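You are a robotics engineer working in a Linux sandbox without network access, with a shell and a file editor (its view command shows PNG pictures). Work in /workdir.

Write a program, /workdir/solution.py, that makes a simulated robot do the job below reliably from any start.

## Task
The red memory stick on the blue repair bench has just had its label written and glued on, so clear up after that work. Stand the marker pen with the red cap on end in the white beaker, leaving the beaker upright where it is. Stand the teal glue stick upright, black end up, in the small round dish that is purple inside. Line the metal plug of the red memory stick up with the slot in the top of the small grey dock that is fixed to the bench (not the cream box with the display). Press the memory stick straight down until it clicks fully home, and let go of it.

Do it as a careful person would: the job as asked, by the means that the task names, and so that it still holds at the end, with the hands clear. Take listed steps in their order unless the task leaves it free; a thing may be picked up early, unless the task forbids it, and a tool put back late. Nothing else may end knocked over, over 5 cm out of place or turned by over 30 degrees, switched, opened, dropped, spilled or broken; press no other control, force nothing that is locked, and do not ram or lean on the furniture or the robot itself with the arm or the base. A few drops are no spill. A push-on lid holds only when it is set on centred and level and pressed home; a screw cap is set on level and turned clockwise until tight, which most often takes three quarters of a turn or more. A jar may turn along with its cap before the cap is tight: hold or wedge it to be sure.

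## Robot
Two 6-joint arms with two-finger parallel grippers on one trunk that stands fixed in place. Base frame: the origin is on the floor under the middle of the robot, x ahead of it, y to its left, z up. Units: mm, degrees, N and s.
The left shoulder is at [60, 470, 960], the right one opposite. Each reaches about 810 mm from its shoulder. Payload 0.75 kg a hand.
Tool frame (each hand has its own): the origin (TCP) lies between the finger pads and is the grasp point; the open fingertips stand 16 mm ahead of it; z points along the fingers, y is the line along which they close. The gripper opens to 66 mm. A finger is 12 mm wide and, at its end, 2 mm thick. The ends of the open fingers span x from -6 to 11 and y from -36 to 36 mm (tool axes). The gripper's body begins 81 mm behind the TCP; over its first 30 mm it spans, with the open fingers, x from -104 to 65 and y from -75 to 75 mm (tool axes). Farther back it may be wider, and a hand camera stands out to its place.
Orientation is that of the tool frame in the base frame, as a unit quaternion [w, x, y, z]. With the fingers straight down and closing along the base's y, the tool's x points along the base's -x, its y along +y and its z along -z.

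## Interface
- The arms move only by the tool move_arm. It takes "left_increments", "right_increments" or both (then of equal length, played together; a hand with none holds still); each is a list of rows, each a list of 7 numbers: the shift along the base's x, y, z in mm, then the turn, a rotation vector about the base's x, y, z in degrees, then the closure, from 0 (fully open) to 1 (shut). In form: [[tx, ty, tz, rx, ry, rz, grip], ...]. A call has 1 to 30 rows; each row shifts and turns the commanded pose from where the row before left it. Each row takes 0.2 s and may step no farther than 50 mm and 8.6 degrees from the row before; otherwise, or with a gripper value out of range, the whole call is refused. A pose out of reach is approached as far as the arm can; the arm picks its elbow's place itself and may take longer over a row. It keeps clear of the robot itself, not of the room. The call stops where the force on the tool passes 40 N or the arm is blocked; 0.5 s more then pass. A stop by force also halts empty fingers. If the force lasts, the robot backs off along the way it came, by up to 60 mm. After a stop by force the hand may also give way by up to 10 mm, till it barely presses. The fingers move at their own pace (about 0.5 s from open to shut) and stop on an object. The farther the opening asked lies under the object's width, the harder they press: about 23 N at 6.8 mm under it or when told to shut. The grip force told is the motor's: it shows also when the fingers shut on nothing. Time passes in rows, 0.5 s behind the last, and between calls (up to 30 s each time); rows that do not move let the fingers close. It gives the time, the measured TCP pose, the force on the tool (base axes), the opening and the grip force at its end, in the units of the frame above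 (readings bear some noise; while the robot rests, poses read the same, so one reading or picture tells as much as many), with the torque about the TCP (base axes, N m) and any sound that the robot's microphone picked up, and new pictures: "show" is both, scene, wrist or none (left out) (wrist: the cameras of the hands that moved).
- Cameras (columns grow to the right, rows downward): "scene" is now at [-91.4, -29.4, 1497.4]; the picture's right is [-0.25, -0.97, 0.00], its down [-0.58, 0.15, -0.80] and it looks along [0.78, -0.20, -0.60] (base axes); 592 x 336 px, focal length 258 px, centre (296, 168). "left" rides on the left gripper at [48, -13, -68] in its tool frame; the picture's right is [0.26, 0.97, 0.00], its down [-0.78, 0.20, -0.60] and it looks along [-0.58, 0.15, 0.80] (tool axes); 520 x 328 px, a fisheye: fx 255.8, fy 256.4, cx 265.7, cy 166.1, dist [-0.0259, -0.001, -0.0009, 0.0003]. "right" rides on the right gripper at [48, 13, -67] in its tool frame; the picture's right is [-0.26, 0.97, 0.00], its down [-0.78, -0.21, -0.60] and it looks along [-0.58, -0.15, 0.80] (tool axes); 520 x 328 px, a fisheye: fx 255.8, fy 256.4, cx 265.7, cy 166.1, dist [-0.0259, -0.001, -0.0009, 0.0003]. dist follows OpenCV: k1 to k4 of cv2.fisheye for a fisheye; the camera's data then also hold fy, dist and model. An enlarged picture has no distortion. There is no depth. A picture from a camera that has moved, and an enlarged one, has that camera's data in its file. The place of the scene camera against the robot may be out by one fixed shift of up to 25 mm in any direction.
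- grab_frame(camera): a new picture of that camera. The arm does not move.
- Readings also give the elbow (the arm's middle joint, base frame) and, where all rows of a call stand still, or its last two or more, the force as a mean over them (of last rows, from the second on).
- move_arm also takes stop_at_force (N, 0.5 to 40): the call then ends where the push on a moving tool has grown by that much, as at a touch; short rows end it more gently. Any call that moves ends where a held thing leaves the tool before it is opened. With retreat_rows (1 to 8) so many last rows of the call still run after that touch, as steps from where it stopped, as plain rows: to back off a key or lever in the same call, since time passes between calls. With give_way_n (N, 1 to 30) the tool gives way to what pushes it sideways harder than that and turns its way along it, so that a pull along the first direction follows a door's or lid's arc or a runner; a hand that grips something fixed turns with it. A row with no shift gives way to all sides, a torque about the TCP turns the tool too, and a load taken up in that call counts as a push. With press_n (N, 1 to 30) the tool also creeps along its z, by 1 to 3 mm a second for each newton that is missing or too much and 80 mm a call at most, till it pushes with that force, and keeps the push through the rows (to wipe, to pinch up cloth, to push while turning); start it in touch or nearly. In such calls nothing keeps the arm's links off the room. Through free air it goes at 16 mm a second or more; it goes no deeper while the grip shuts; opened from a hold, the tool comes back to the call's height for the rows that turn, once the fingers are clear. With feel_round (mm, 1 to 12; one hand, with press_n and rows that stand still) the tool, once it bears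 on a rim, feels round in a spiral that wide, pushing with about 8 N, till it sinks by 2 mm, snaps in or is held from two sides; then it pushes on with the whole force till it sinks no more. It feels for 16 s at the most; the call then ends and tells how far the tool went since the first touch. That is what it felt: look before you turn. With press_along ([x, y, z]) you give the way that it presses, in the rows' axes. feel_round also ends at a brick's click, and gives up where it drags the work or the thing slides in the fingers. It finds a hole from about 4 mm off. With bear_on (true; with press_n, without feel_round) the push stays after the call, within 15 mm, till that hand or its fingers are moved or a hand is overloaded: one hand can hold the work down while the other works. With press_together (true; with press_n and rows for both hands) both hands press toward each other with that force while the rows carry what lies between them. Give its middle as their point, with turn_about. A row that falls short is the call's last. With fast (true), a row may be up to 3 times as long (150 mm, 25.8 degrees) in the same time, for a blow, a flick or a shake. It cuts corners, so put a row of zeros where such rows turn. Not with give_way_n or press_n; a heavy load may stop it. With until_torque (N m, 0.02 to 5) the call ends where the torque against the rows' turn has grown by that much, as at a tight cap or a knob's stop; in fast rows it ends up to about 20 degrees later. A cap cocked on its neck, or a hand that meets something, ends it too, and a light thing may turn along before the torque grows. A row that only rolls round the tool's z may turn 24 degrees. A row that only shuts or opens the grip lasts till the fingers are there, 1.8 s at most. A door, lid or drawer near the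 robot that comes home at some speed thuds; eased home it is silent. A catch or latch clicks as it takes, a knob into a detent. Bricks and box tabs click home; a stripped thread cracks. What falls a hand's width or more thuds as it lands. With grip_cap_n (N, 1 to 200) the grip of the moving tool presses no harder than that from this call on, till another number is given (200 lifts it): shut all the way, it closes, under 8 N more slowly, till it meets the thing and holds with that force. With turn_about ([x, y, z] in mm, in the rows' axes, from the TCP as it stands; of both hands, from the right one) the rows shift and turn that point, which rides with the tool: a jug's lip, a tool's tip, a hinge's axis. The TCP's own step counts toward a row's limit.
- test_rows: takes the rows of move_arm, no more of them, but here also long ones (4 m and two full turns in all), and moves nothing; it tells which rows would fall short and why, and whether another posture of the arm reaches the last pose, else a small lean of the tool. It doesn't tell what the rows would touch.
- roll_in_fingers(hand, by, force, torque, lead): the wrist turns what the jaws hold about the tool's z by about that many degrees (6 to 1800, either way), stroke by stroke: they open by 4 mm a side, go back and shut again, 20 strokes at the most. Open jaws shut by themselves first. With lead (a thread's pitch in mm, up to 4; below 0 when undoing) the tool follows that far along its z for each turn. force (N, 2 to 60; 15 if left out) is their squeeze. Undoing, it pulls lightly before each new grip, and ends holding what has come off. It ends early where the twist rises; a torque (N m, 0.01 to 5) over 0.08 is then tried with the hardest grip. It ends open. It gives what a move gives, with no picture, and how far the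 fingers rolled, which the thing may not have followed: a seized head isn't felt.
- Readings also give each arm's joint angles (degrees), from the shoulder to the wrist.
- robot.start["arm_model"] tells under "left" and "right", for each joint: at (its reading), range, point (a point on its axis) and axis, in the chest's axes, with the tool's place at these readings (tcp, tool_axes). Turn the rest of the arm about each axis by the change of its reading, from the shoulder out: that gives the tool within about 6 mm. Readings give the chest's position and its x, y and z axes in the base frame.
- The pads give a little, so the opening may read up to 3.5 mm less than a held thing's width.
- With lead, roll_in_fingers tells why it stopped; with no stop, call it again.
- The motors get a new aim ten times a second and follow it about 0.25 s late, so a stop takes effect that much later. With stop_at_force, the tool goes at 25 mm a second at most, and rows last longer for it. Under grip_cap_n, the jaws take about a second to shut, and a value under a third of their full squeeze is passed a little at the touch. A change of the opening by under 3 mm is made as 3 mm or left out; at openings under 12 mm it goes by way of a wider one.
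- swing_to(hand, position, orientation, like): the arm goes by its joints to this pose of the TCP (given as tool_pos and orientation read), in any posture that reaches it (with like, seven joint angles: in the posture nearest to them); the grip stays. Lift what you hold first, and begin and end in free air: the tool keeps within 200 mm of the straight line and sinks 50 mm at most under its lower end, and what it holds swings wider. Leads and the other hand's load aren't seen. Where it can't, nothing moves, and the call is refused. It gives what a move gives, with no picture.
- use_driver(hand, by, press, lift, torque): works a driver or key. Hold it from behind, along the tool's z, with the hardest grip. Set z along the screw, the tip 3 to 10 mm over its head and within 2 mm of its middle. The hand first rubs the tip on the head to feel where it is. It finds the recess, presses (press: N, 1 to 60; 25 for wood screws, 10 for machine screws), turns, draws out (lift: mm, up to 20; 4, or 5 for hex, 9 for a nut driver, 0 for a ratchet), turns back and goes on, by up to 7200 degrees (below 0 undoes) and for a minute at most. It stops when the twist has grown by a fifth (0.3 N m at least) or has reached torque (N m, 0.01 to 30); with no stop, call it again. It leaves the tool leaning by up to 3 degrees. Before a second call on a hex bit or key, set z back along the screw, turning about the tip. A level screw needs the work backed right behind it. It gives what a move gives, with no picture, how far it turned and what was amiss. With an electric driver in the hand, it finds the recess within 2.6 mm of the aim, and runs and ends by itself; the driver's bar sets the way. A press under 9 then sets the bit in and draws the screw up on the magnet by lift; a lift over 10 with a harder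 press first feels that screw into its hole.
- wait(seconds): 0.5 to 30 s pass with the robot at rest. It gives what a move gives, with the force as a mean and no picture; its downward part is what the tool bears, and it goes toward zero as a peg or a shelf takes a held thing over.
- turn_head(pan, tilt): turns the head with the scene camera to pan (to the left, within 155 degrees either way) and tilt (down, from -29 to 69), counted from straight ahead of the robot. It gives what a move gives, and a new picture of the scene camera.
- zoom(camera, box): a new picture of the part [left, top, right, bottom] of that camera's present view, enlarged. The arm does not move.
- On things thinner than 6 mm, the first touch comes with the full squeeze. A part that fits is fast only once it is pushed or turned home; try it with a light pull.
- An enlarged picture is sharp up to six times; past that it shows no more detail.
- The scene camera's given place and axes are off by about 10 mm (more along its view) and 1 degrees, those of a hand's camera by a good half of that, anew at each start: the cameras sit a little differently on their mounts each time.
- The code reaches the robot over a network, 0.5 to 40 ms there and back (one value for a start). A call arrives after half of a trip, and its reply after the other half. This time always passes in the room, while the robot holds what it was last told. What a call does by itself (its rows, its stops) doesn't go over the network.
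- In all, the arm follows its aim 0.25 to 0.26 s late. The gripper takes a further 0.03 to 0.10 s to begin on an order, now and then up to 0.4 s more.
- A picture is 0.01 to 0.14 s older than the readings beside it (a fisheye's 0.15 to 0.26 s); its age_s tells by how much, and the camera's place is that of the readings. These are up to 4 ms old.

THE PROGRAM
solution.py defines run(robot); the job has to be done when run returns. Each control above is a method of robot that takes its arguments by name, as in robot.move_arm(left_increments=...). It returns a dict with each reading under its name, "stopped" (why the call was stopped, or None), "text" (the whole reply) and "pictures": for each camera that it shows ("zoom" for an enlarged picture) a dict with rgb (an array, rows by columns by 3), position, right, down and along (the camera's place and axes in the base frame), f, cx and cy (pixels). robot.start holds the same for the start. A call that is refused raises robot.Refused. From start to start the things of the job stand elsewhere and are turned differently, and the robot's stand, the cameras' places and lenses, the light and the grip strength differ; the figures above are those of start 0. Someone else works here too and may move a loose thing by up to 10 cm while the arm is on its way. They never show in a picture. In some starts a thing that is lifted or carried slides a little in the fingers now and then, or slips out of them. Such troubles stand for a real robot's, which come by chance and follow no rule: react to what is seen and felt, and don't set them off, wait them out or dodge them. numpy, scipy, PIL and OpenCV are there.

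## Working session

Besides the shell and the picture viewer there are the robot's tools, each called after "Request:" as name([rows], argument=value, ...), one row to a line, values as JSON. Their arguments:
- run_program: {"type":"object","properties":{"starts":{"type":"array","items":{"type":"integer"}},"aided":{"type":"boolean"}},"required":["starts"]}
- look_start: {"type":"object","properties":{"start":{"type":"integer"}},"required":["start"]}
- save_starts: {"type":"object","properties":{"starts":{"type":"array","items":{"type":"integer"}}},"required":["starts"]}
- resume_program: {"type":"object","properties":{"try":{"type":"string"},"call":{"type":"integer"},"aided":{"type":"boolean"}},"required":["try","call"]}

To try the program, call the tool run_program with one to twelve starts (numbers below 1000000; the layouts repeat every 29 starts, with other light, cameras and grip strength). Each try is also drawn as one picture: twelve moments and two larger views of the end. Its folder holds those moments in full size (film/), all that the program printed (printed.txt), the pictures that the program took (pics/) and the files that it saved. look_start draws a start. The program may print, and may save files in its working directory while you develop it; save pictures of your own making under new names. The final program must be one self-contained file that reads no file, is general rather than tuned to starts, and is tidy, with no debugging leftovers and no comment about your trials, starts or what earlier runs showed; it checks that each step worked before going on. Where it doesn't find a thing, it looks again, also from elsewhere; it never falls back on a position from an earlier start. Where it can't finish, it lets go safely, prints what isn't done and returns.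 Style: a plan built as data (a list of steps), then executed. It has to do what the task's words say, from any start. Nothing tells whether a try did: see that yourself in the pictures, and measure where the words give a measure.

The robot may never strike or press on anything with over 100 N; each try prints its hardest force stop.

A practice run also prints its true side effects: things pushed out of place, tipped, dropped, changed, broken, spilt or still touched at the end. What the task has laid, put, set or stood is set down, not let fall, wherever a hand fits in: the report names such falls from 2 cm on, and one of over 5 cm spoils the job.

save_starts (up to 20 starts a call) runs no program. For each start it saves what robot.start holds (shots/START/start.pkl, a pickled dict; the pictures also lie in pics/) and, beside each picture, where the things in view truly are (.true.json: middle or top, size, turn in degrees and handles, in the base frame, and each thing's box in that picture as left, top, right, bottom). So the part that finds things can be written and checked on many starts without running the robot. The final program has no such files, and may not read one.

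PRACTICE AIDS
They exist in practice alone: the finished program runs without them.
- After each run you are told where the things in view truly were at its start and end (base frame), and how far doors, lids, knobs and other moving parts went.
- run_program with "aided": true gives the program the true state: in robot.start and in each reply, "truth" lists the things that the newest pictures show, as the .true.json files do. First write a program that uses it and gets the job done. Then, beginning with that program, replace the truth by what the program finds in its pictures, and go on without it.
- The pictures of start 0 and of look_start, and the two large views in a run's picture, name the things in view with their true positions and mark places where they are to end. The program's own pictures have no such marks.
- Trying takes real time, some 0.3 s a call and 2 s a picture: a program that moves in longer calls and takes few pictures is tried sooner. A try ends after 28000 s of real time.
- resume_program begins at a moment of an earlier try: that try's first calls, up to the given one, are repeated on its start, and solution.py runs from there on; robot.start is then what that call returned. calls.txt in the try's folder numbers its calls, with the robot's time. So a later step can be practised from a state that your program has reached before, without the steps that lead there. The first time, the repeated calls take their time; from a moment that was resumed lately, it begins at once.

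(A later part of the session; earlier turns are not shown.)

```bash
cd /workdir; cat src/d_view.py src/e_things.py
```

```text
# ------------------------------------------------------------------ seeing

# Ranges of log(red / green), log(blue / green) and log(green), each taken against the bench top.
ANY = (-9, 9)
COLOURS = {
    "bench": [((-0.14, 0.12), (-0.07, 0.07), (-0.6, 0.5))],
    "red": [((0.85, 9), ANY, ANY)],
    "teal": [((-9, -0.25), (-0.1, 0.3), (-1.8, 0.4)), ((-9, -0.15), (-0.1, 0.3), (-0.25, 0.4))],
    "purple": [((0.15, 0.85), (0.17, 9), (-1.7, 9))],
    "white": [((0.15, 0.48), (-0.15, 0.06), (-0.3, 9))],
    "cream": [((0.18, 0.55), (-0.42, -0.125), (-1.0, 9))],
    "grey": [((0.13, 0.45), (-0.15, 0.08), (-1.4, 0.3)), ((-0.14, 0.45), (-0.17, 0.12), (-2.0, -0.75))],
    "metal": [((0.1, 0.6), (-0.25, 0.1), ANY)],
    "black": [(ANY, ANY, (-9, -0.85))],
}
COLOUR_BLUR = np.array([0.1, 0.05, 0.25], np.float32)
SHADOW = 6.0   # how far the shadow beside a thing may take on its colour

Fit = namedtuple("Fit", "pose like evidence")


def bench_hues(hues):
    """The colour that the lit bench top has in a picture."""
    bluish = hues[((hues > [-0.55, -0.05, 3.9]) & (hues < [-0.15, 0.2, 9])).all(-1)]
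    if bluish.size < 0.02 * hues.size:
        return np.float32([-0.3, 0.06, 4.7])
    return np.median(bluish[bluish[:, 2] > np.percentile(bluish[:, 2], 90) - 0.45], axis=0)


class View:
    """A picture with the place and the lens of its camera."""

    def __init__(self, picture, camera=None):
        self.camera = camera_pose(picture) if camera is None else camera
        self.rgb = np.asarray(picture["rgb"], np.float32)
        self.size = np.array(self.rgb.shape[1::-1])
        self.focal = np.array([picture["f"], picture.get("fy", picture["f"])])
        self.centre = np.array([picture["cx"], picture["cy"]]) - 0.5
        self.dist = picture["dist"] if picture.get("model") == "fisheye" else None
        blurred = cv2.GaussianBlur(self.rgb, (0, 0), 0.8)
        self.smooth = np.sqrt(blurred + 10)
        hues = np.log(blurred + 4) @ np.array([[1, 0, 0], [-1, -1, 1], [0, 1, 0]], np.float32)
        self.hues = hues - bench_hues(hues)
        self.masks = {}

    @property
    def eye(self):
        return self.camera[:3, 3]

    def mask(self, colour):
        """How well each pixel has this colour, from 0 to 1."""
        if colour not in self.masks:
            within = [np.minimum(self.hues - low, high - self.hues) / COLOUR_BLUR
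                      for low, high in np.float32(COLOURS[colour]).swapaxes(1, 2)]
            self.masks[colour] = np.clip(np.array(within) + 0.5, 0, 1).prod(-1).max(0)
        return self.masks[colour]

    def bent(self, theta):
        return theta * np.polyval([*self.dist[::-1], 1], theta ** 2)

    def project(self, points):
        """The pixels at which points show."""
        c = (np.asarray(points) - self.eye) @ self.camera[:3, :3]
        if self.dist is None:
            return self.centre + self.focal * c[..., :2] / np.maximum(c[..., 2:], 1e-3)
        r = np.hypot(c[..., :1], c[..., 1:2]) + 1e-9
        return self.centre + self.focal * c[..., :2] / r * self.bent(np.arctan2(r, c[..., 2:]))

    def inside(self, pixels, margin=0):
        return ((pixels >= margin) & (pixels <= self.size - 1 - margin)).all(-1)

    def pixel_size(self, point):
        """How many mm a pixel spans at a point."""
        return np.linalg.norm(point - self.eye) / self.focal[0]


def camera_pose(picture):
    axes = np.c_[picture["right"], picture["down"], picture["along"]]
    return pose(picture["position"], Rotation.from_matrix(axes).as_matrix())


def sample(image, pixels):
    """The picture's values at an array of pixel positions with two or more axes."""
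    at = np.clip(pixels, -1, 9999).astype(np.float32).reshape(len(pixels), -1, 2)
    values = cv2.remap(image, at, None, cv2.INTER_LINEAR, borderMode=cv2.BORDER_REPLICATE)
    return values.reshape(pixels.shape[:-1] + image.shape[2:])


def outline(parts, T, view, spacing, blockers=()):
    """The edges of a thing that nothing hides from a view, in the thing's frame."""
    eye, found = carry(inv(T), view.eye), []
    for number, part in enumerate(parts):
        edges = part.edges(eye, spacing, number)
        keep = np.ones(len(edges.point), bool)
        for other in parts:
            if other is not part:
                keep &= ~other.hides(edges.point, eye)
        found.append([column[keep] for column in edges])
    edges = Edges(*map(np.concatenate, zip(*found)))
    keep = np.ones(len(edges.point), bool)
    for other, place in blockers:
        keep &= ~other.hides(carry(inv(place) @ T, edges.point), carry(inv(place), view.eye), 0.5)
    return Edges(*[column[keep] for column in edges]), len(keep)


def contrast(parts, T, view, width, shifts=np.zeros((1, 3)), blockers=()):
    """How well the thing's colours end at its outline, from 0 to 1, for each shift of its pose.

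    Whatever is hidden or outside the picture is left out, as long as a third of the outline remains.
    """
    edges, whole = outline(parts, T, view, max(1.5 * width, 3.0), blockers)
    total, count = np.zeros(len(shifts)), np.zeros(len(shifts))
    for number, part in enumerate(parts):
        own = edges.rim & (edges.part == number)
        if part.colour and own.any():
            thickness = np.ptp(part.corners, axis=0).min()
            inward = min(width, 0.4 * thickness) if thickness > 1 else width
            pixels = [view.project(carry(T, edges.point[own] + by * edges.outward[own]) + shifts[:, None])
                      for by in (-inward, width, width + SHADOW)]
            inner, outer, beyond = (sample(view.mask(part.colour), at) for at in pixels)
            seen = view.inside(pixels[0]) & view.inside(pixels[1])
            total += (seen * inner * (1 - 0.8 * np.minimum(outer, beyond))).sum(1)
            count += seen.sum(1)
    visible = count / max(count.max(), 1) * len(edges.point) / max(whole, 1)
    return total / np.maximum(count, 1) * np.minimum(1, 3 * visible)


def match(parts, T, view, edges, reach, by_colour):
    """For each edge point, the nearest strong step across the edge: normal, offset, weight."""
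    pixels = view.project(carry(T, edges.point))
    normals = unit(view.project(carry(T, edges.point + 0.1 * edges.direction)) - pixels)[:, ::-1] * [1, -1]
    normals *= np.sign(((view.project(carry(T, edges.point + 0.1 * edges.outward)) - pixels) * normals).sum(1))[:, None]
    along = np.arange(-reach - 1, reach + 2)[:, None, None] * normals[:, None, None]
    aside = np.array([-1.5, 0, 1.5])[:, None] * (normals[:, None, None, ::-1] * [1, -1])
    at = pixels[:, None, None] + along + aside
    if by_colour:
        strength = np.zeros((len(at), 2 * reach + 1))
        for number, part in enumerate(parts):
            own = edges.rim & (edges.part == number)
            if part.colour and own.any():
                profile = gaussian_filter1d(sample(view.mask(part.colour), at[own]).mean(2), 1 + reach / 12)
                strength[own] = (profile[:, :-2] - profile[:, 2:]).clip(0) * (3 + reach / 4)
    else:
        profile = sample(view.smooth, at).mean(2)
        strength = np.linalg.norm(profile[:, 2:] - profile[:, :-2], axis=-1)
    before, here, after = strength[:, :-2], strength[:, 1:-1], strength[:, 2:]
    offsets = np.arange(1 - reach, reach)
    merit = ((here >= before) & (here > after)) * np.tanh(here / 1.2) * np.exp(-(offsets / (0.7 * reach)) ** 2)
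    best = np.arange(len(at)), merit.argmax(1)
    fine = 0.5 * (before - after)[best] / np.minimum((before - 2 * here + after)[best], -1e-6)
    weight = np.tanh(np.maximum(here[best] - 0.12, 0) / 0.5) * (merit[best] > 0) * view.inside(pixels, 3)
    return normals, offsets[best[1]] + fine.clip(-0.5, 0.5), weight


def fit(parts, T, view, spread, slack, blockers=(), colours=True):
    """Refines a thing's pose, first on the borders of its colours and then on all of its edges.

    spread holds the six deviations (mm, degrees) by which the pose may stray from the given one;
    slack is how far in mm the edges may lie from where they are first sought.
    """
    expected, spread = T, np.array(spread, float)
    for number, shrink in enumerate((1, 1, 0.7, 0.5, 0.35, 0.3, 0.2, 0, 0, 0)):
        pixel = view.pixel_size(T[:3, 3])
        edges, _ = outline(parts, T, view, 4 * pixel, blockers)
        if len(edges.point) < 8:
            break
        reach = int(np.clip(shrink * slack / pixel, 3, 48))
        normals, offset, weight = match(parts, T, view, edges, reach, colours and number < 5)
        pixels = view.project(carry(T, edges.point))
        slopes = np.stack([((view.project(carry(varied(T, 0.01 * e), edges.point)) - pixels) * normals).sum(1)
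                           for e in np.eye(6)], 1) / 0.01
        stray, change, left = straying(T, expected), np.zeros(6), 0.5 * offset
        for _ in range(3):
            trust = np.sqrt(weight / (1 + (left / (0.2 * reach)) ** 2)) / (0.5 * reach)
            change = np.linalg.lstsq(np.vstack([slopes * trust[:, None], np.diag(1 / spread)]),
                                     np.r_[offset * trust, -stray / spread], rcond=None)[0]
            left = offset - slopes @ change
        T = varied(T, change)
    return T


def likeness(parts, T, view, blockers=(), handicap=0.0):
    """How well a thing in this pose agrees with the picture, in colours and edges, from 0 to 1.

    Also the weight of evidence for it, which grows with the length of outline that agrees.
    """
    pixel = view.pixel_size(T[:3, 3])
    edges, _ = outline(parts, T, view, 4 * pixel, blockers)
    if len(edges.point) < 8:
        return Fit(T, 0.0, -np.inf)
    _, offset, weight = match(parts, T, view, edges, 4, False)
    points = carry(T, edges.point)
    seen = view.inside(view.project(points), 3) & edges.rim
    sharp = (weight * np.exp(-(offset / 2) ** 2))[seen]
    colour = contrast(parts, T, view, max(1.5, 2.5 * pixel), blockers=blockers)[0]
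    length = pixel / np.linalg.norm(points[seen] - view.eye, axis=1)
    return Fit(T, np.sqrt(colour * sharp.sum() / max(seen.sum(), edges.rim.sum() / 3, 1)),
               np.sqrt(colour) * (length * (sharp - 0.35 - handicap)).sum())


def search(parts, poses, view, radius, width, blockers=(), keep=4):
    """The best few of the poses given, each shifted over the bench by up to radius."""
    steps = np.arange(-radius, radius + 0.1, 0.7 * width)
    shifts = np.array([(x, y, 0) for x in steps for y in steps if np.hypot(x, y) <= radius + width])
    found = []
    for T in poses:
        near = shifts[view.inside(view.project(T[:3, 3] + shifts), -20)]
        if len(near):
            scores = contrast(parts, T, view, width, near, blockers)
            found.append((scores.max(), shifted(T, near[scores.argmax()])))
    best = []
    for score, T in sorted(found, key=lambda item: -item[0]):
        if score > 0.15 and len(best) < keep and not any(close(T, B, 4 * width, 25) for B in best):
            best.append(T)
    return best


# ------------------------------------------------------------------ things

BENCH_TOP = 900.0
FINGER_TIP = 16.0
SLOT_FLOOR = 10.0   # how far above the middle of the dock the plug ends when it is home
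FAR = 45.0   # distances beyond this count as clear
LYING = np.array([[0.0, 0.0, 1.0], [1.0, 0.0, 0.0], [0.0, 1.0, 0.0]])   # z along the bench, y up


class Thing:
    """A thing on the bench: its visible parts about its middle, how it can rest, and where it is."""

    def __init__(self, name, parts, rests, bulk=None, fixed=False, most_roll=28):
        self.name, self.parts, self.rests, self.fixed = name, parts, rests, fixed
        self.most_roll = most_roll   # how far a hand that picks it up may be rolled about its axis
        self.bulk = [Part(None, corners) for corners in bulk] if bulk else parts   # what the hand must avoid
        self.corners = np.vstack([part.corners for part in parts])
        self.length = np.ptp(self.corners[:, 2])
        self.round = np.isclose(*np.ptp(self.corners[:, :2], axis=0))
        self.radius = max(np.linalg.norm(part.corners, axis=1).max() for part in self.bulk)
        self.grain = np.clip(self.radius / 9, 3.0, 10.0)
        self.points = surface(parts, 12)
        self.pose = None
        self.inside = None     # the thing that it stands in
        self.clicked = False   # whether it has clicked home there
        self.tried = []        # the grips used on it so far; a new try should differ

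    def across(self, hold):
        """Its width between fingers that hold it so."""
        return np.ptp(self.corners[:, :2] @ unit(hold[1, :2]))

    def has_heading(self, T):
        """Whether it shows how it is turned about the vertical."""
        return not (self.round and is_upright(T))

    def resting(self, place, R):
        """The pose in which it rests on the bench at this place when turned so."""
        return pose([place[0], place[1], BENCH_TOP - (self.corners @ R[2]).min()], R)

    def levelled(self, T):
        """The resting pose that is nearest to a pose."""
        R = max((R for R, _ in self.rests), key=lambda R: abs(R[2] @ T[2, :3]))
        return self.resting(T[:3, 3], rot(z=heading(T[:3, :3] @ R[0]) * self.has_heading(R)) @ R)

    def slid(self, rest, T):
        """A resting pose, shifted and turned on the bench to where a fit has put it."""
        return varied(rest, straying(T, rest) * [1, 1, 0, 0, 0, self.has_heading(rest)])

    def distance(self, points):
        """How near the nearest of the points comes to it, up to FAR."""
        near = points[np.linalg.norm(points - self.pose[:3, 3], axis=1) < self.radius + FAR]
        near = carry(inv(self.pose), near)
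        return min(part.depth(near).min(initial=FAR) for part in self.bulk)


def make_things():
    """The things of the job. A way to rest is a rotation, with the headings in which it is sought."""
    upright, level = (np.eye(3), [0]), (np.eye(3), range(0, 180, 10))
    lying, on_edge = (LYING, range(0, 360, 10)), (LYING @ rot(z=90), [])
    case = block((-90, 90), (-60, 60), (-20, 20), 7)
    body, slot = block((-30, 30), (-20, 20), (-15, 10), 3), block((-9.4, 9.4), (-5.85, 5.85), (10, 15))
    return {
        "box": Thing("cream box", [Part("cream", case)], [level], fixed=True,
                     bulk=[case, block((-80, 80), (-50, 50), (20, 36)), block((-112, 112), (-50, 50), (-20, -14))]),
        "beaker": Thing("beaker", [Part("white", turned((36.2, -60), (44, 60)))], [upright],
                        bulk=ring((33, -60), (40.5, 60))),
        "glue": Thing("glue stick", [Part("teal", turned((12.85, -43.8), (12.85, 37.4))),
                                     Part("purple", turned((11.8, -49), (11.8, -43.8))),
                                     Part("black", turned((13.15, 37.4), (13.15, 49)))], [upright, lying]),
        "dish": Thing("dish", [Part("purple", turned((31.9, 5.8), (31.9, 6.05))),
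                               Part(None, turned((35, -6), (35, 6)))], [upright],
                      bulk=ring((31.5, -6), (31.5, 6)) + [turned((35, -6), (35, -3.5), sides=12)]),
        "dock": Thing("dock", [Part("grey", body), Part("black", slot)], [level], fixed=True,
                      bulk=[body, slot, block((-50, 50), (-13, 13), (-15, -9))]),
        "pen": Thing("marker pen", [Part("red", turned((9.15, 20.8), (9.15, 63.3), (7, 67.5))),
                                    Part("white", turned((8.7, -59.7), (8.7, 18.6))),
                                    Part("red", turned((8.7, -67.5), (8.7, -59.7)))], [lying]),
        "stick": Thing("memory stick", [Part("red", block((-9, 9), (-4.5, 4.5), (-11.5, 20.5), 2)),
                                        Part("metal", block((-6, 6), (-2.25, 2.25), (-20.5, -11.5)))],
                       [lying, on_edge], most_roll=14),
    }


@lru_cache(maxsize=None)
def finger_parts(opening):
    """The front and the rear pieces of both fingers, in the tool frame."""
    tip = [(x, y, FINGER_TIP) for x in (-4.9, 4.9) for y in (0, 1.7)]
    middle = [(-18.5, 3.8, -22), (16.4, 3.8, -22), (-14.5, 18.8, -22), (12.5, 18.8, -22)]
    root = [(x, y, -75) for x in (-32, 30) for y in (9, 30)]
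    return [[Part("black", (np.array(piece) + [0, opening / 2, 0]) * [1, side, 1], creases=False) for side in (-1, 1)]
            for piece in (tip + middle, middle + root)]


HAND_BODY = [Part(None, corners) for corners in (
    block((-28, 28), (-75, 75), (-105, -78)), block((-104, 0), (-27, 27), (-135, -81)),
    block((40, 66), (-28, 28), (-105, -65)), turned((45, -105), (45, -230), sides=8))]


@lru_cache(maxsize=None)
def hand_points(opening):
    """Points on the fronts of the fingers, and on the rest of the hand."""
    front, rear = finger_parts(opening)
    return surface(front, 6), surface(rear + HAND_BODY, 12)
```

```bash
cd /workdir; cat src/f_look.py
```

```text
# ----------------------------------------------------------------- looking

LIKELY = 0.48   # likeness that confirms a thing where it is expected
SEEN = 0.6      # likeness from which a thing counts as found
CLEAR = 0.75    # likeness that ends a search
ON_BENCH = (20, 20, 0.5, 0.5, 0.5, 10)   # how far a fit may stray, in mm and degrees
NEAR_BENCH = (20, 20, 6, 1, 1, 10)
FREE = (25, 25, 25, 4, 4, 4)
IN_FINGERS = (7, 0.7, 7, 1.5, 8, 1.5)
WORK_AREA = np.array([[120.0, -500.0], [950.0, 600.0]])
GRID = 4.0


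def bench_grid(height):
    """Points over the work area; rows run along y and columns along x."""
    grid = np.mgrid[tuple(slice(low, high, GRID) for low, high in WORK_AREA.T)].T
    return np.insert(grid, 2, height, axis=-1)


def locate(parts, guesses, view, radius, grain, spread, blockers=(), keep=4):
    """The pose near the guesses that is most like the picture, and its likeness."""
    found = [fit(parts, guesses[0], view, spread, share * grain, blockers, colours=False) for share in (0.6, 1.8)]
    for T in search(parts, guesses, view, radius, grain, blockers, keep):
        for slack in (2.5 * grain, grain):
            T = fit(parts, T, view, spread, slack, blockers)
        found.append(T)
    handicaps = [0.03 * min(np.linalg.norm(straying(T, guesses[0]) / spread), 4) for T in found]
    fits = [likeness(parts, T, view, blockers, handicap) for T, handicap in zip(found, handicaps)]
    return max(fits, key=lambda one: one.evidence)[:2]


def slides(hold):
    """The poses that a held thing may have slid into: along its axis and about the pads."""
    pads = pose((0, 0, FINGER_TIP - 5))
    return [pads @ pose(R=rot(y=swing)) @ inv(pads) @ hold @ pose((0, 0, along))
            for along in (0, -5, 5, -11, 11, -18, 18) for swing in (0, -7, 7, -15, 15, -24, 24, -35, 35)]


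class Workshop:
    """The robot and what it knows about the things on the bench."""

    def __init__(self, robot):
        self.robot = robot
        self.arms = {name: Arm(robot, name) for name in SIDE}
        self.things = make_things()
        self.lenses = {name: View(picture) for name, picture in robot.start["pictures"].items()}
        self.head_given = self.lenses["scene"].camera
        self.head_fix = np.eye(4)
        self.bare = None   # which points of the bench grid are bare bench top
        self.rim = cv2.convexHull(np.float32(bench_grid(BENCH_TOP)[..., :2]).reshape(-1, 2))   # its outline

    def standing(self, *but):
        """The things whose places are known and that no hand holds."""
        held = [arm.held for arm in self.arms.values()]
        return [thing for thing in self.things.values() if thing.pose is not None and thing not in [*held, *but]]

    def placed(self, camera, given):
        """Where a camera truly is, from the place that its picture gives."""
        if camera == "scene":
            return self.head_fix @ given
        arm = self.arms[camera]
        mount = np.eye(4) if arm.mount is None else arm.mount
        return arm.pose @ mount @ pose(arm.camera[:3, 3], arm.measured[:3, :3].T @ given[:3, :3])

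    def picture(self, camera, points=None, margin=25.0):
        """A new view from a camera: the whole of it, or the part round some points."""
        lens, arm = self.lenses[camera], self.arms.get(camera)
        if points is None:
            reply = self.robot.grab_frame(camera=camera)
        else:
            lens.camera = self.placed(camera, arm.measured @ arm.camera if arm else self.head_given)
            pixels, border = lens.project(points), margin / lens.pixel_size(points.mean(0))
            low, high = np.clip([pixels.min(0) - border, pixels.max(0) + border], 0, lens.size)
            half = np.minimum(np.maximum((high - low) / 2, [50, 30]), lens.size / 2)
            middle = np.clip((low + high) / 2, half, lens.size - half)
            reply = self.robot.zoom(camera=camera, box=[int(v) for v in np.r_[middle - half, middle + half]])
        picture, = reply["pictures"].values()
        return View(picture, self.placed(camera, camera_pose(picture)))

    def blockers(self, camera, *but):
        """The parts that may hide something from a camera, each with its pose."""
        found = [(part, thing.pose) for thing in self.standing(*but) for part in thing.parts]
        for name, arm in self.arms.items():
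            front, rear = finger_parts(round(arm.opening))
            if camera in (name, "scene"):
                found += [(part, arm.pose) for part in front + rear + HAND_BODY * (camera == "scene")]
                if arm.held and arm.held not in but:
                    found += [(part, arm.pose @ arm.hold) for part in arm.held.parts]
        return found

    def vacant(self, thing, T):
        """Whether a pose is on the bench, and no other thing is known to fill its place."""
        points = carry(T, 0.8 * thing.points)
        others = [other for other in self.standing(thing)
                  if "dish" not in (thing.name, other.name) and other.inside is not thing]
        return self.margin(T[:3, 3]) > -15 and all(
            part.depth(carry(inv(other.pose), points)).min() > -3 for other in others for part in other.parts)

    def propped(self, thing, T):
        """How a lying thing comes to rest at the place of a pose, on the bench or on the low things there."""
        T = thing.levelled(T)
        along, heights, tilts = np.arange(-0.5, 0.5, 0.02) * thing.length, np.arange(60.0), np.arange(-30, 31)
        under = (T[:3, 3] + along[:, None, None] * T[:3, 2]) * [1, 1, 0] + (BENCH_TOP + heights[:, None]) * UP
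        filled = [part.depth(carry(inv(other.pose), under)) < 0
                  for other in self.standing(thing) if other.fixed or other.name == "dish" for part in other.bulk]
        floor = (np.any(filled, axis=0) * heights).max(1)
        lifts = (floor - np.tan(np.radians(tilts))[:, None] * along).max(1)
        return varied(T, np.r_[0, 0, lifts.min(), tilts[lifts.argmin()] * np.cross(T[:3, 2], UP)])

    def lookalikes(self, thing, rest):
        """A resting pose, then the others that look much the same from the scene camera."""
        yield rest
        if is_upright(rest):
            return
        ray, found = self.head_given[:3, 3] - rest[:3, 3], [rest]
        trials = [shifted(rest, ray / ray[2] * up) @ pose(R=rot(z=turn))
                  for turn in ((0,) if thing.round else (0, 90)) for up in range(-40, 41, 2)]
        others = [self.propped(thing, T) for T in trials]
        misses = np.abs(np.array(others)[:, 2, 3] - np.array(trials)[:, 2, 3])
        for k in np.argsort(misses):
            if misses[k] < 3 and not any(close(others[k], T, 7, 4) for T in found):
                found.append(others[k])
                yield others[k]

    def candidates(self, thing, camera, view):
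        """Resting poses of a thing that a view makes likely, sought at the patches of its colour."""
        key = thing.parts[0]
        pixel = view.pixel_size(np.r_[WORK_AREA.mean(0), BENCH_TOP])
        grain, size = max(thing.grain, 1.3 * pixel), np.median(np.ptp(key.corners, axis=0)) / pixel
        patch, around, bench = (cv2.GaussianBlur(view.mask(colour), (0, 0), share * size)
                                for colour, share in ((key.colour, 0.25), (key.colour, 0.9), ("bench", 0.9)))
        merit = (patch - around) * np.minimum(bench, 0.3)
        poses = []
        for R, yaws in thing.rests:
            ways = [thing.resting((0, 0), rot(z=yaw) @ R) for yaw in yaws]
            places = bench_grid(carry(thing.resting((0, 0), R), key.corners.mean(0))[2])
            pixels = view.project(places)
            score = sample(merit, pixels) * view.inside(pixels)
            for _ in range(8):
                place = places[np.unravel_index(score.argmax(), score.shape)]
                if score.max() > 0.01:
                    poses += [shifted(T, place - carry(T, key.corners.mean(0))) for T in ways]
                score[np.linalg.norm(places - place, axis=-1) < max(25, 0.5 * size * pixel)] = 0
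        blockers = self.blockers(camera, thing)
        found = [fit(thing.parts, T, view, ON_BENCH, 2 * grain, blockers)
                 for T in search(thing.parts, poses, view, 3.5 * grain, grain, keep=12)]
        found = [T for T in found if self.vacant(thing, T)]
        found.sort(key=lambda T: -likeness(thing.parts, T, view, blockers).like)
        return [thing.levelled(T) for T in found[:3]]

    def confirm(self, thing, camera, guess, radius=12.0, spread=ON_BENCH):
        """Looks closely where a thing is thought to be. Returns its pose and the likeness."""
        view = self.picture(camera, carry(guess, thing.corners), radius + 12)
        guesses = [varied(guess, np.array([0, 0, 0, 0, 0, yaw])) for yaw in (0, -12, 12, 180)]
        return locate(thing.parts, guesses, view, radius, thing.grain, spread, self.blockers(camera, thing))

    def level_head(self, guess):
        """Corrects the scene camera's height and tilt so that the fixed box stands on the bench."""
        box = self.things["box"]
        T, like = self.confirm(box, "scene", guess, 30.0, FREE)
        if like > SEEN:
            box.pose = box.levelled(T) if box.pose is None else min(
                (box.pose, box.pose @ pose(R=rot(z=180))), key=lambda B: gap(B, T)[1])
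            self.head_fix = box.pose @ inv(T) @ self.head_fix
            self.map_bench()
        return like > SEEN

    def turn_head(self, pan, tilt):
        """Turns the scene camera, and levels it again on the box."""
        reply = self.robot.turn_head(pan=float(pan), tilt=float(tilt))
        self.head_given = camera_pose(reply["pictures"]["scene"])
        if self.things["box"].pose is not None:
            self.level_head(self.things["box"].pose)

    def guesses(self, thing, camera, within):
        """Where a thing may be: first where it was, then wherever the pictures suggest."""
        box, last = self.things["box"], thing.pose
        if last is not None:
            yield last
        for region in (carry(box.pose, box.corners), None):
            for T in self.candidates(thing, camera, self.picture(camera, region, 260)):
                if last is None or gap(T, last)[0] < within:
                    yield T

    def find(self, thing, camera="scene", within=np.inf):
        """Seeks a resting thing with one camera, up to some distance from where it was. Returns whether it is seen."""
        box = self.things["box"]
        if box.pose is None and not (camera == "scene" and any(
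                self.level_head(T) for T in self.candidates(box, camera, self.picture(camera)))):
            return False
        best = SEEN
        for guess in self.guesses(thing, camera, within):
            for rest in self.lookalikes(thing, guess):
                T, like = self.confirm(thing, camera, rest)
                if like > best and self.vacant(thing, T):
                    best, thing.pose = like, thing.slid(rest, T)
                if best > CLEAR:
                    return True
        return best > SEEN

    def map_bench(self):
        """Finds the bare bench top round the box, and its outline, with the scene camera."""
        view, grid = self.picture("scene"), bench_grid(BENCH_TOP)
        pixels = view.project(grid)
        bare = np.uint8((sample(view.mask("bench"), pixels) > 0.3) & view.inside(pixels))
        _, patches = cv2.connectedComponents(bare)
        near = np.linalg.norm(grid - self.things["box"].pose[:3, 3], axis=-1) < 250
        self.bare = bare * (patches == np.bincount(patches[near], bare[near]).argmax())
        self.rim = cv2.convexHull(np.float32(grid[self.bare > 0][:, :2]))

    def margin(self, point):
        """How far in from the edges of the bench a point lies."""
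        return cv2.pointPolygonTest(self.rim, (float(point[0]), float(point[1])), True)

    @staticmethod
    def calibrate(arm, view):
        """Finds how the hand camera sits on its mount, from the outline of the fingers."""
        front, rear = finger_parts(round(arm.opening))
        view.camera = inv(arm.pose) @ view.camera
        found = []
        for T in search(front, [pose((0, 0, z)) for z in range(-24, 25, 3)], view, 20, 2.0, keep=3):
            for _ in range(2):
                T = fit(front, T, view, (6, 6, 6, 0.5, 0.5, 0.5), 4, [(part, T) for part in rear])
            found.append(likeness(front, T, view, [(part, T) for part in rear]))
        best = max(found, key=lambda one: one.like, default=None)
        if best is None or best.like < CLEAR:
            raise Trouble(f"the {arm.name} camera does not show its fingers clearly")
        arm.mount = inv(best.pose)
        view.camera = arm.pose @ arm.mount @ view.camera

    def take_bearings(self, arm):
        """Corrects an arm's pose by what its camera sees of the known things."""
        view = self.picture(arm.name)
        if arm.mount is None:
            self.calibrate(arm, view)
        things = [thing for thing in self.standing()
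                  if not thing.inside and view.inside(view.project(carry(thing.pose, thing.points))).mean() > 0.4]
        if not things:
            return
        origin = pose(np.mean([thing.pose[:3, 3] for thing in things], axis=0))
        parts = [part.moved(inv(origin) @ thing.pose) for thing in things for part in thing.parts]
        guesses = [varied(origin, np.array([0, 0, z, 0, 0, yaw])) for z in (0, -12, 12) for yaw in (0, -4, 4)]
        blockers = self.blockers(arm.name, *self.standing())
        T, like = locate(parts, guesses, view, 25.0 if arm.errors.any() else 49.0, 7.0, FREE, blockers, keep=2)
        if like > LIKELY:
            arm.truly_at(origin @ inv(T) @ arm.pose)

    def sight(self, arm, thing):
        """Finds a resting thing exactly, with the camera of a hand that is near it."""
        T, like = self.confirm(thing, arm.name, thing.pose, 16.0, NEAR_BENCH)
        now = thing.slid(thing.pose, T)
        if like < LIKELY or gap(now, thing.pose)[1] > 25:
            raise Trouble(f"the {thing.name} is not where it was")
        thing.pose = now
        arm.errors[6:9] += now[:3, 3] - T[:3, 3]

    def watch(self, arm, thing):
        """Finds a loose thing once more, and seeks it afresh if it has been moved."""
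        try:
            self.sight(arm, thing)
        except Trouble:
            if not any(self.find(thing, camera) for camera in ("scene", arm.name)):
                raise

    def inspect_hold(self, arm, view=None):
        """Finds how the held thing sits in the fingers. Returns the likeness of that."""
        thing = arm.held
        view = view or self.picture(arm.name, carry(arm.pose @ arm.hold, thing.corners), 20)
        view.camera = inv(arm.pose) @ view.camera
        blockers = [(part, inv(arm.pose) @ place)
                    for part, place in self.blockers(arm.name, thing, self.things["beaker"])]
        T, like = locate(thing.parts, slides(arm.hold), view, 4.5, 3.0, IN_FINGERS, blockers, keep=6)
        if like > LIKELY:
            arm.hold = T
        return like
```

```bash
cd /workdir; cat src/g_plan.py src/h_moves.py
```

```text
# ---------------------------------------------------------------- planning

APPROACH = 40.0   # from where the fingers go straight at a thing
LIFT = 45.0
BEST_EASE = 2.0
FAIR_MERIT = 2.2   # of picking and seating together; under it the thing is better moved first

Grip = namedtuple("Grip", "arm hold opening merit")   # hold: the thing's pose in the tool frame
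Seat = namedtuple("Seat", "entry final merit")        # poses of the thing, against its target


def backed(T, distance):
    """A tool pose drawn back along the fingers."""
    return T @ pose((0, 0, -distance))


def room(shop, T, opening, ignore=(), load=None):
    """The hand's distance, with the points of its load, from the bench and the things on it."""
    tips, rest = hand_points(round(opening))
    rest = carry(T, rest if load is None else np.vstack([rest, load]))
    points = np.vstack([carry(T, tips), rest])
    return min([rest[:, 2].min() - BENCH_TOP, FAR] + [thing.distance(points) for thing in shop.standing(*ignore)])


def ease(shop, arm, poses, opening, ignore=()):
    """How comfortably a hand takes these poses: None if it cannot, else up to BEST_EASE."""
    postures = list(itertools.takewhile(lambda q: joint_room(q) > 1, map(arm.posture, poses)))
    if len(postures) < len(poses):
        return None
    spaces = list(itertools.takewhile(lambda space: space > 3, (room(shop, T, opening, ignore) for T in poses)))
    if len(spaces) < len(poses):
        return None
    stretch = max(0, STRETCHED - min(q[2] for q in postures)) / 90
    return (BEST_EASE - np.exp(-min(map(joint_room, postures)) / 6) - np.exp(-(min(spaces) - 3) / 7)
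            - stretch - (max(abs(q[3]) for q in postures) / 170) ** 2)


def route(shop, arm, goal):
    """The postures of a way to a goal that keeps off things, and keeps a load low and over the bench.

    It is sought by A* among detours, upward and inward, from the even way between the joint angles.
    """
    load = carry(arm.hold, arm.held.points) if arm.held else None
    even = [arm.q] + by_joints(arm.q, goal)
    ends = [(T, room(shop, T, arm.opening, load=load)) for T in map(arm.corrected, (arm.q, goal))]
    ceiling = max(wrist_height(arm.name, q) for q in [arm.parked] + even) + 5
    middle = shop.things["box"].pose[:3, 3] if arm.held else None

    @lru_cache(maxsize=None)
    def posture(k, up, inward):
        q = posture(k, 0, inward - 1) if inward else even[k]
        if inward:
            way = 20 * unit((middle - arm.corrected(q)[:3, 3]) * [1, 1, 0])
            q = q + np.r_[np.linalg.solve(levers(arm.name, q)[:3].T, way), 0, 0, 0]
        return q - [0, 2 * up, 0, 0, 0, 0]

    def toll(q):
        if min(joint_room(q), 3) < min(*map(joint_room, (arm.q, goal)), 3) or wrist_height(arm.name, q) > ceiling:
            return 1000.0
        T = arm.corrected(q)
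        wanted = min(arm.berth, *(space + 0.2 * gap(T, end)[0] for end, space in ends))
        cramped = max(0, wanted - room(shop, T, arm.opening, load=load)) ** 2
        if load is None:
            return cramped
        place = (T @ arm.hold)[:3, 3]
        exposed = np.exp(-shop.margin(place) / max(0.5 * (place[2] - BENCH_TOP), 15))
        return cramped + 12 * exposed + (max(0, STRETCHED - q[2]) / 8) ** 2

    last, tolls, seen = (len(even) - 1, 0, 0), {}, set()
    queue = [(0.0, 0.0, [(0, 0, 0)])]
    while queue[0][2][-1] != last:
        _, cost, way = heapq.heappop(queue)
        if way[-1] in seen:
            continue
        seen.add(way[-1])
        for step in itertools.product((0, 1), (-1, 0, 1), (-1, 0, 1) if arm.held else (0,)):
            k, up, inward = node = tuple(np.add(way[-1], step))
            if k < len(even) and -8 <= up <= 15 and 0 <= inward <= 5 and node not in seen:
                if node not in tolls:
                    tolls[node] = toll(posture(*node))
                onward = cost + 1 + 0.2 * np.abs(step[1:]).sum() + tolls[node]
                heapq.heappush(queue, (onward + max(last[0] - k, abs(up), inward), onward, way + [node]))
    path = np.array([posture(*node) for node in queue[0][2]])
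    return [*((path[:-2] + 2 * path[1:-1] + path[2:]) / 4), goal]


def grip_poses(thing, stations):
    """Tool poses in which the fingers can close on a resting thing, at stations along its axis.

    Each comes with the angle by which the hand is rolled about a lying thing to gain reach.
    """
    middle, axis = thing.pose[:3, 3], thing.pose[:3, 2]
    if is_upright(thing.pose):
        turns = range(0, 360, 15 if thing.round else 180)
        for turn, tilt, station in itertools.product(turns, (35, 45, 55, 65), stations):
            yield backed(pose(middle + axis * station, leaning(heading(thing.pose[:3, 1]) + turn, tilt)), 5), 0
        return
    rolls = [roll for roll in range(-28, 29, 7) if abs(roll) <= thing.most_roll]
    level = thing.levelled(thing.pose)
    half = np.ptp(carry(level, thing.corners) @ np.cross(level[:3, 2], UP)) / 2
    depth = min(level[2, 3] - BENCH_TOP - 0.3, 9.5)   # of the fingertips under the axis
    for way, tilt, spin, roll, station in itertools.product((1, -1), range(0, 51, 5), (0, 180), rolls, stations):
        R = rot(*(roll * axis)) @ leaning(heading(way * axis), tilt, spin)
        height = np.abs(R[2]) @ [4.9, half + 1.7, FINGER_TIP] - depth
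        yield backed(pose(middle + axis * station, R), height / abs(R[2, 2])), abs(roll)


def pick_ease(shop, arm, thing, T, opening):
    return ease(shop, arm, [T, raised(T, LIFT), backed(T, APPROACH)], opening, [thing])


def grips(shop, arms, thing, stations, side=0):
    """The ways in which the arms can pick a thing up, the best first.

    With side 1 or -1 the thing must reach out towards the hand camera or away from it.
    """
    found = []
    for arm, (T, roll) in itertools.product(arms, grip_poses(thing, stations)):
        hold = inv(T) @ thing.pose
        if side * hold[0, 3] < 0 or joint_room(arm.posture(T)) < 1:
            continue
        loss = (roll / thing.most_roll) ** 1.5 + sum(
            0.4 for tried in thing.tried if tried.arm is arm and gap(tried.hold, hold)[1] < 9)
        for play, tightness in ((16, 0.0), (9, 0.25)):
            opening = thing.across(hold) + play
            merit = pick_ease(shop, arm, thing, T, opening)
            if merit is not None:
                found.append(Grip(arm, hold, opening, merit - loss - tightness))
                break
    return sorted(found, key=lambda grip: -grip.merit)


def seats(shop, step, arm, hold):
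    """The ways in which an arm can stand a thing that it holds so in the step's target."""
    thing, target = shop.things[step.thing], shop.things[step.into]
    flip = rot(x=180.0 * (inv(hold)[2, 3] < 0 and step.either_end))
    for yaw, lean in itertools.product(step.yaws, step.leans):
        R = rot(z=yaw) @ flip
        R = rot(*(lean * R @ hold[1, :3])) @ R
        up = R[:, 2] * np.sign(R[2, 2])
        final = pose(thing.length / 6 * up * [1, 1, 0] + UP * (step.floor - (thing.corners @ R[2]).min()), R)
        entry = shifted(final, up * step.depth - unit(R @ hold[2, :3] * [1, 1, 0]) * step.standoff)
        merit = ease(shop, arm, [target.pose @ T @ inv(hold) for T in (final, entry)], thing.across(hold) + 10, [thing])
        if merit is not None:
            yield Seat(entry, final, merit - 0.3 * abs(lean) / max(*step.leans, 1))


def best_way(shop, step, arms, known):
    """The best grip that both picks the step's thing up and seats it, or None.

    known keeps how well each kind of hold can be seated.
    """
    best = None
    for grip in grips(shop, arms, shop.things[step.thing], step.stations, step.side):
        if best and grip.merit + BEST_EASE < best.merit + 0.1:
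            break
        tool = inv(grip.hold)
        twist = np.round(tool[0, :3], 1) * (len(step.yaws) < 3)
        kind = (grip.arm.name, *np.round(tool[2] / [0.05, 0.05, 0.05, 6]), *twist)
        if kind not in known:
            known[kind] = max((seat.merit for seat in seats(shop, step, grip.arm, grip.hold)), default=None)
        if known[kind] is not None and (best is None or grip.merit + known[kind] > best.merit):
            best = grip._replace(merit=grip.merit + known[kind])
    return best


def spots(shop, thing):
    """Poses in which a thing could rest, the same side up, on bare parts of the bench, in mixed order."""
    margin = cv2.distanceTransform(shop.bare, cv2.DIST_L2, 3) * GRID
    places = bench_grid(BENCH_TOP)[::4, ::4][margin[::4, ::4] > 25]
    ways = [(place, yaw) for place in places for yaw in range(0, 360, 20)
            if np.linalg.norm(place - thing.pose[:3, 3]) < 260]
    for k in np.random.default_rng(0).permutation(len(ways)):
        T = thing.levelled(pose(ways[k][0], rot(z=ways[k][1]) @ thing.pose[:3, :3]))
        points = carry(T, thing.points)
        if (sample(margin, (points[None, :, :2] - WORK_AREA[0]) / GRID).min() > 12
                and all(other.distance(points) > 20 for other in shop.standing(thing))):
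            yield T


def better_place(shop, step):
    """A grip, and a pose to set the step's thing down in with it, from which the step can be done."""
    thing = shop.things[step.thing]
    now, known, found = thing.pose, {}, []
    ways = (grips(shop, shop.arms.values(), thing, step.stations)
            or grips(shop, shop.arms.values(), thing, np.linspace(-0.4, 0.4, 7) * thing.length))
    for T in itertools.islice(spots(shop, thing), 120):
        eases = ((grip, pick_ease(shop, grip.arm, thing, T @ inv(grip.hold), grip.opening)) for grip in ways[:150])
        grip, merit = next(((grip, merit) for grip, merit in eases if (merit or 0) > 1), (None, None))
        if grip:
            thing.pose = T
            onward = best_way(shop, step, shop.arms.values(), known)
            thing.pose = now
            found += [(grip.merit + merit + onward.merit, grip, T)] if onward and onward.merit > FAIR_MERIT else []
        if len(found) >= 5:
            break
    return max(found, key=lambda item: item[0], default=(0, None, None))[1:]


# ------------------------------------------------------------------- moves


def travel(shop, arm, goal):
    arm.follow(route(shop, arm, goal))


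def look_at(shop, arm, point, axes, distances):
    """Points an open hand at a point, turned as nearly as it can like axes, and takes its bearings."""
    hinge = unit(np.cross(point - shoulder(arm.name), UP))
    for spare, lean, distance in itertools.product((15, 0), range(0, 61, 10), distances):
        R = rot(*(lean * hinge)) @ axes
        T = pose(point - R @ [-0.15, 0, 1] * distance, R)
        if joint_room(arm.posture(T)) > spare and room(shop, T, FULL_OPENING) >= arm.berth:
            if arm.opening < FULL_OPENING - 3:
                arm.set_opening(FULL_OPENING)
            travel(shop, arm, arm.posture(T))
            shop.take_bearings(arm)
            return
    raise Trouble(f"the {arm.name} hand cannot get a look at the bench there")


def look_over(shop, grip, thing):
    """Brings a hand near a thing, and makes sure that nothing has been moved meanwhile."""
    look_at(shop, grip.arm, thing.pose[:3, 3], (thing.pose @ inv(grip.hold))[:3, :3], (130, 100, 170, 220))
    for other in shop.standing(thing):
        if not other.fixed and not other.inside and other.pose[2, 3] > BENCH_TOP + 30:
            shop.find(other, within=130)
    shop.sight(grip.arm, thing)


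def check_hold(shop, arm):
    """Makes sure that the thing is still between the fingers, and finds how it sits there."""
    if not arm.holding():
        raise Trouble(f"the {arm.held.name} is not between the fingers")
    shop.inspect_hold(arm)


def pick(shop, grip, thing):
    """Takes a thing between the fingers and lifts it."""
    arm = grip.arm
    arm.set_opening(grip.opening)
    travel(shop, arm, arm.posture(backed(thing.pose @ inv(grip.hold), APPROACH)))
    shop.sight(arm, thing)
    arm.settle(backed(thing.pose @ inv(grip.hold), 0.4 * APPROACH), 1.5)
    shop.sight(arm, thing)
    arm.line(backed(thing.pose @ inv(grip.hold), 3))
    arm.set_opening(thing.across(grip.hold) + 4)
    arm.settle(thing.pose @ inv(grip.hold), 1.0)
    arm.set_opening(0)
    hold = inv(arm.pose) @ thing.pose
    arm.held, arm.hold = thing, shifted(hold, [0, -hold[1, 3], 0])
    thing.inside, thing.clicked = None, False
    arm.line(raised(arm.pose, LIFT))
    check_hold(shop, arm)


def let_go(shop, arm):
    """Opens the fingers a little and draws them back from the thing."""
    thing = arm.held
    thing.pose, arm.held = arm.pose @ arm.hold, None
    arm.set_opening(thing.across(arm.hold) + 12)
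    T = arm.pose
    ways = [[between(T, far, s) for s in (0.15, 0.3, 0.5, 0.75, 1)]
            for far in (raised(backed(T, back), up) for back, up in ((55, 0), (40, 25), (20, 45), (0, 55)))]
    way = max(ways, key=lambda poses: sum(room(shop, P, arm.opening, [thing]) for P in poses)
              + 30 * min(0, joint_room(arm.posture(poses[-1]))))
    arm.line(way[-1])


def lower(shop, arm, T):
    """Lowers the held thing into a pose, makes up for any sliding in the fingers, and lets go."""
    for _ in range(3):
        hold = arm.hold
        arm.settle(T @ inv(hold), 2.0)
        check_hold(shop, arm)
        if close(hold, arm.hold, 4, 4):
            break
    let_go(shop, arm)


def set_down(shop, arm, T):
    """Sets the held thing down on the bench in a resting pose."""
    thing = arm.held
    travel(shop, arm, arm.posture(raised(T, LIFT) @ inv(arm.hold)))
    check_hold(shop, arm)
    lower(shop, arm, raised(T, -1.5))
    thing.pose = T


def best_seat(shop, step, arm):
    """The best way to stand the thing in the step's target, as it is held now."""
    seat = max(seats(shop, step, arm, arm.hold), key=lambda seat: seat.merit, default=None)
    if seat is None:
        raise Trouble(f"the {arm.held.name} cannot be brought to its place as it is held")
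    return seat


def bring_over(shop, step, arm):
    """Carries the held thing to just above the step's target. Returns the seat to lower it into."""
    target = shop.things[step.into]
    for _ in range(3):
        seat = best_seat(shop, step, arm)
        aim = target.pose @ seat.entry @ inv(arm.hold)
        travel(shop, arm, arm.posture(raised(aim, 8)))
        check_hold(shop, arm)
        if not target.fixed:
            shop.watch(arm, target)
        if close(aim, target.pose @ seat.entry @ inv(arm.hold), 20, 7):
            return seat
    raise Trouble(f"the {arm.held.name} does not come to rest above the {target.name}")


def sink_in(shop, step, arm):
    """Lowers the held thing through the mouth of the step's target to its floor, and lets go."""
    thing, target = arm.held, shop.things[step.into]
    seat = bring_over(shop, step, arm)
    arm.settle(target.pose @ seat.entry @ inv(arm.hold), 2.5)
    arm.settle(target.pose @ seat.final @ inv(arm.hold), 2.0)
    thing.inside = target
    let_go(shop, arm)


def stand_on(shop, step, arm):
    """Sets the held thing down on the step's target, so that it stands by itself."""
    target = shop.things[step.into]
    seat = bring_over(shop, step, arm)
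    arm.settle(target.pose @ seat.entry @ inv(arm.hold), 2.5)
    lower(shop, arm, target.pose @ seat.final)
```

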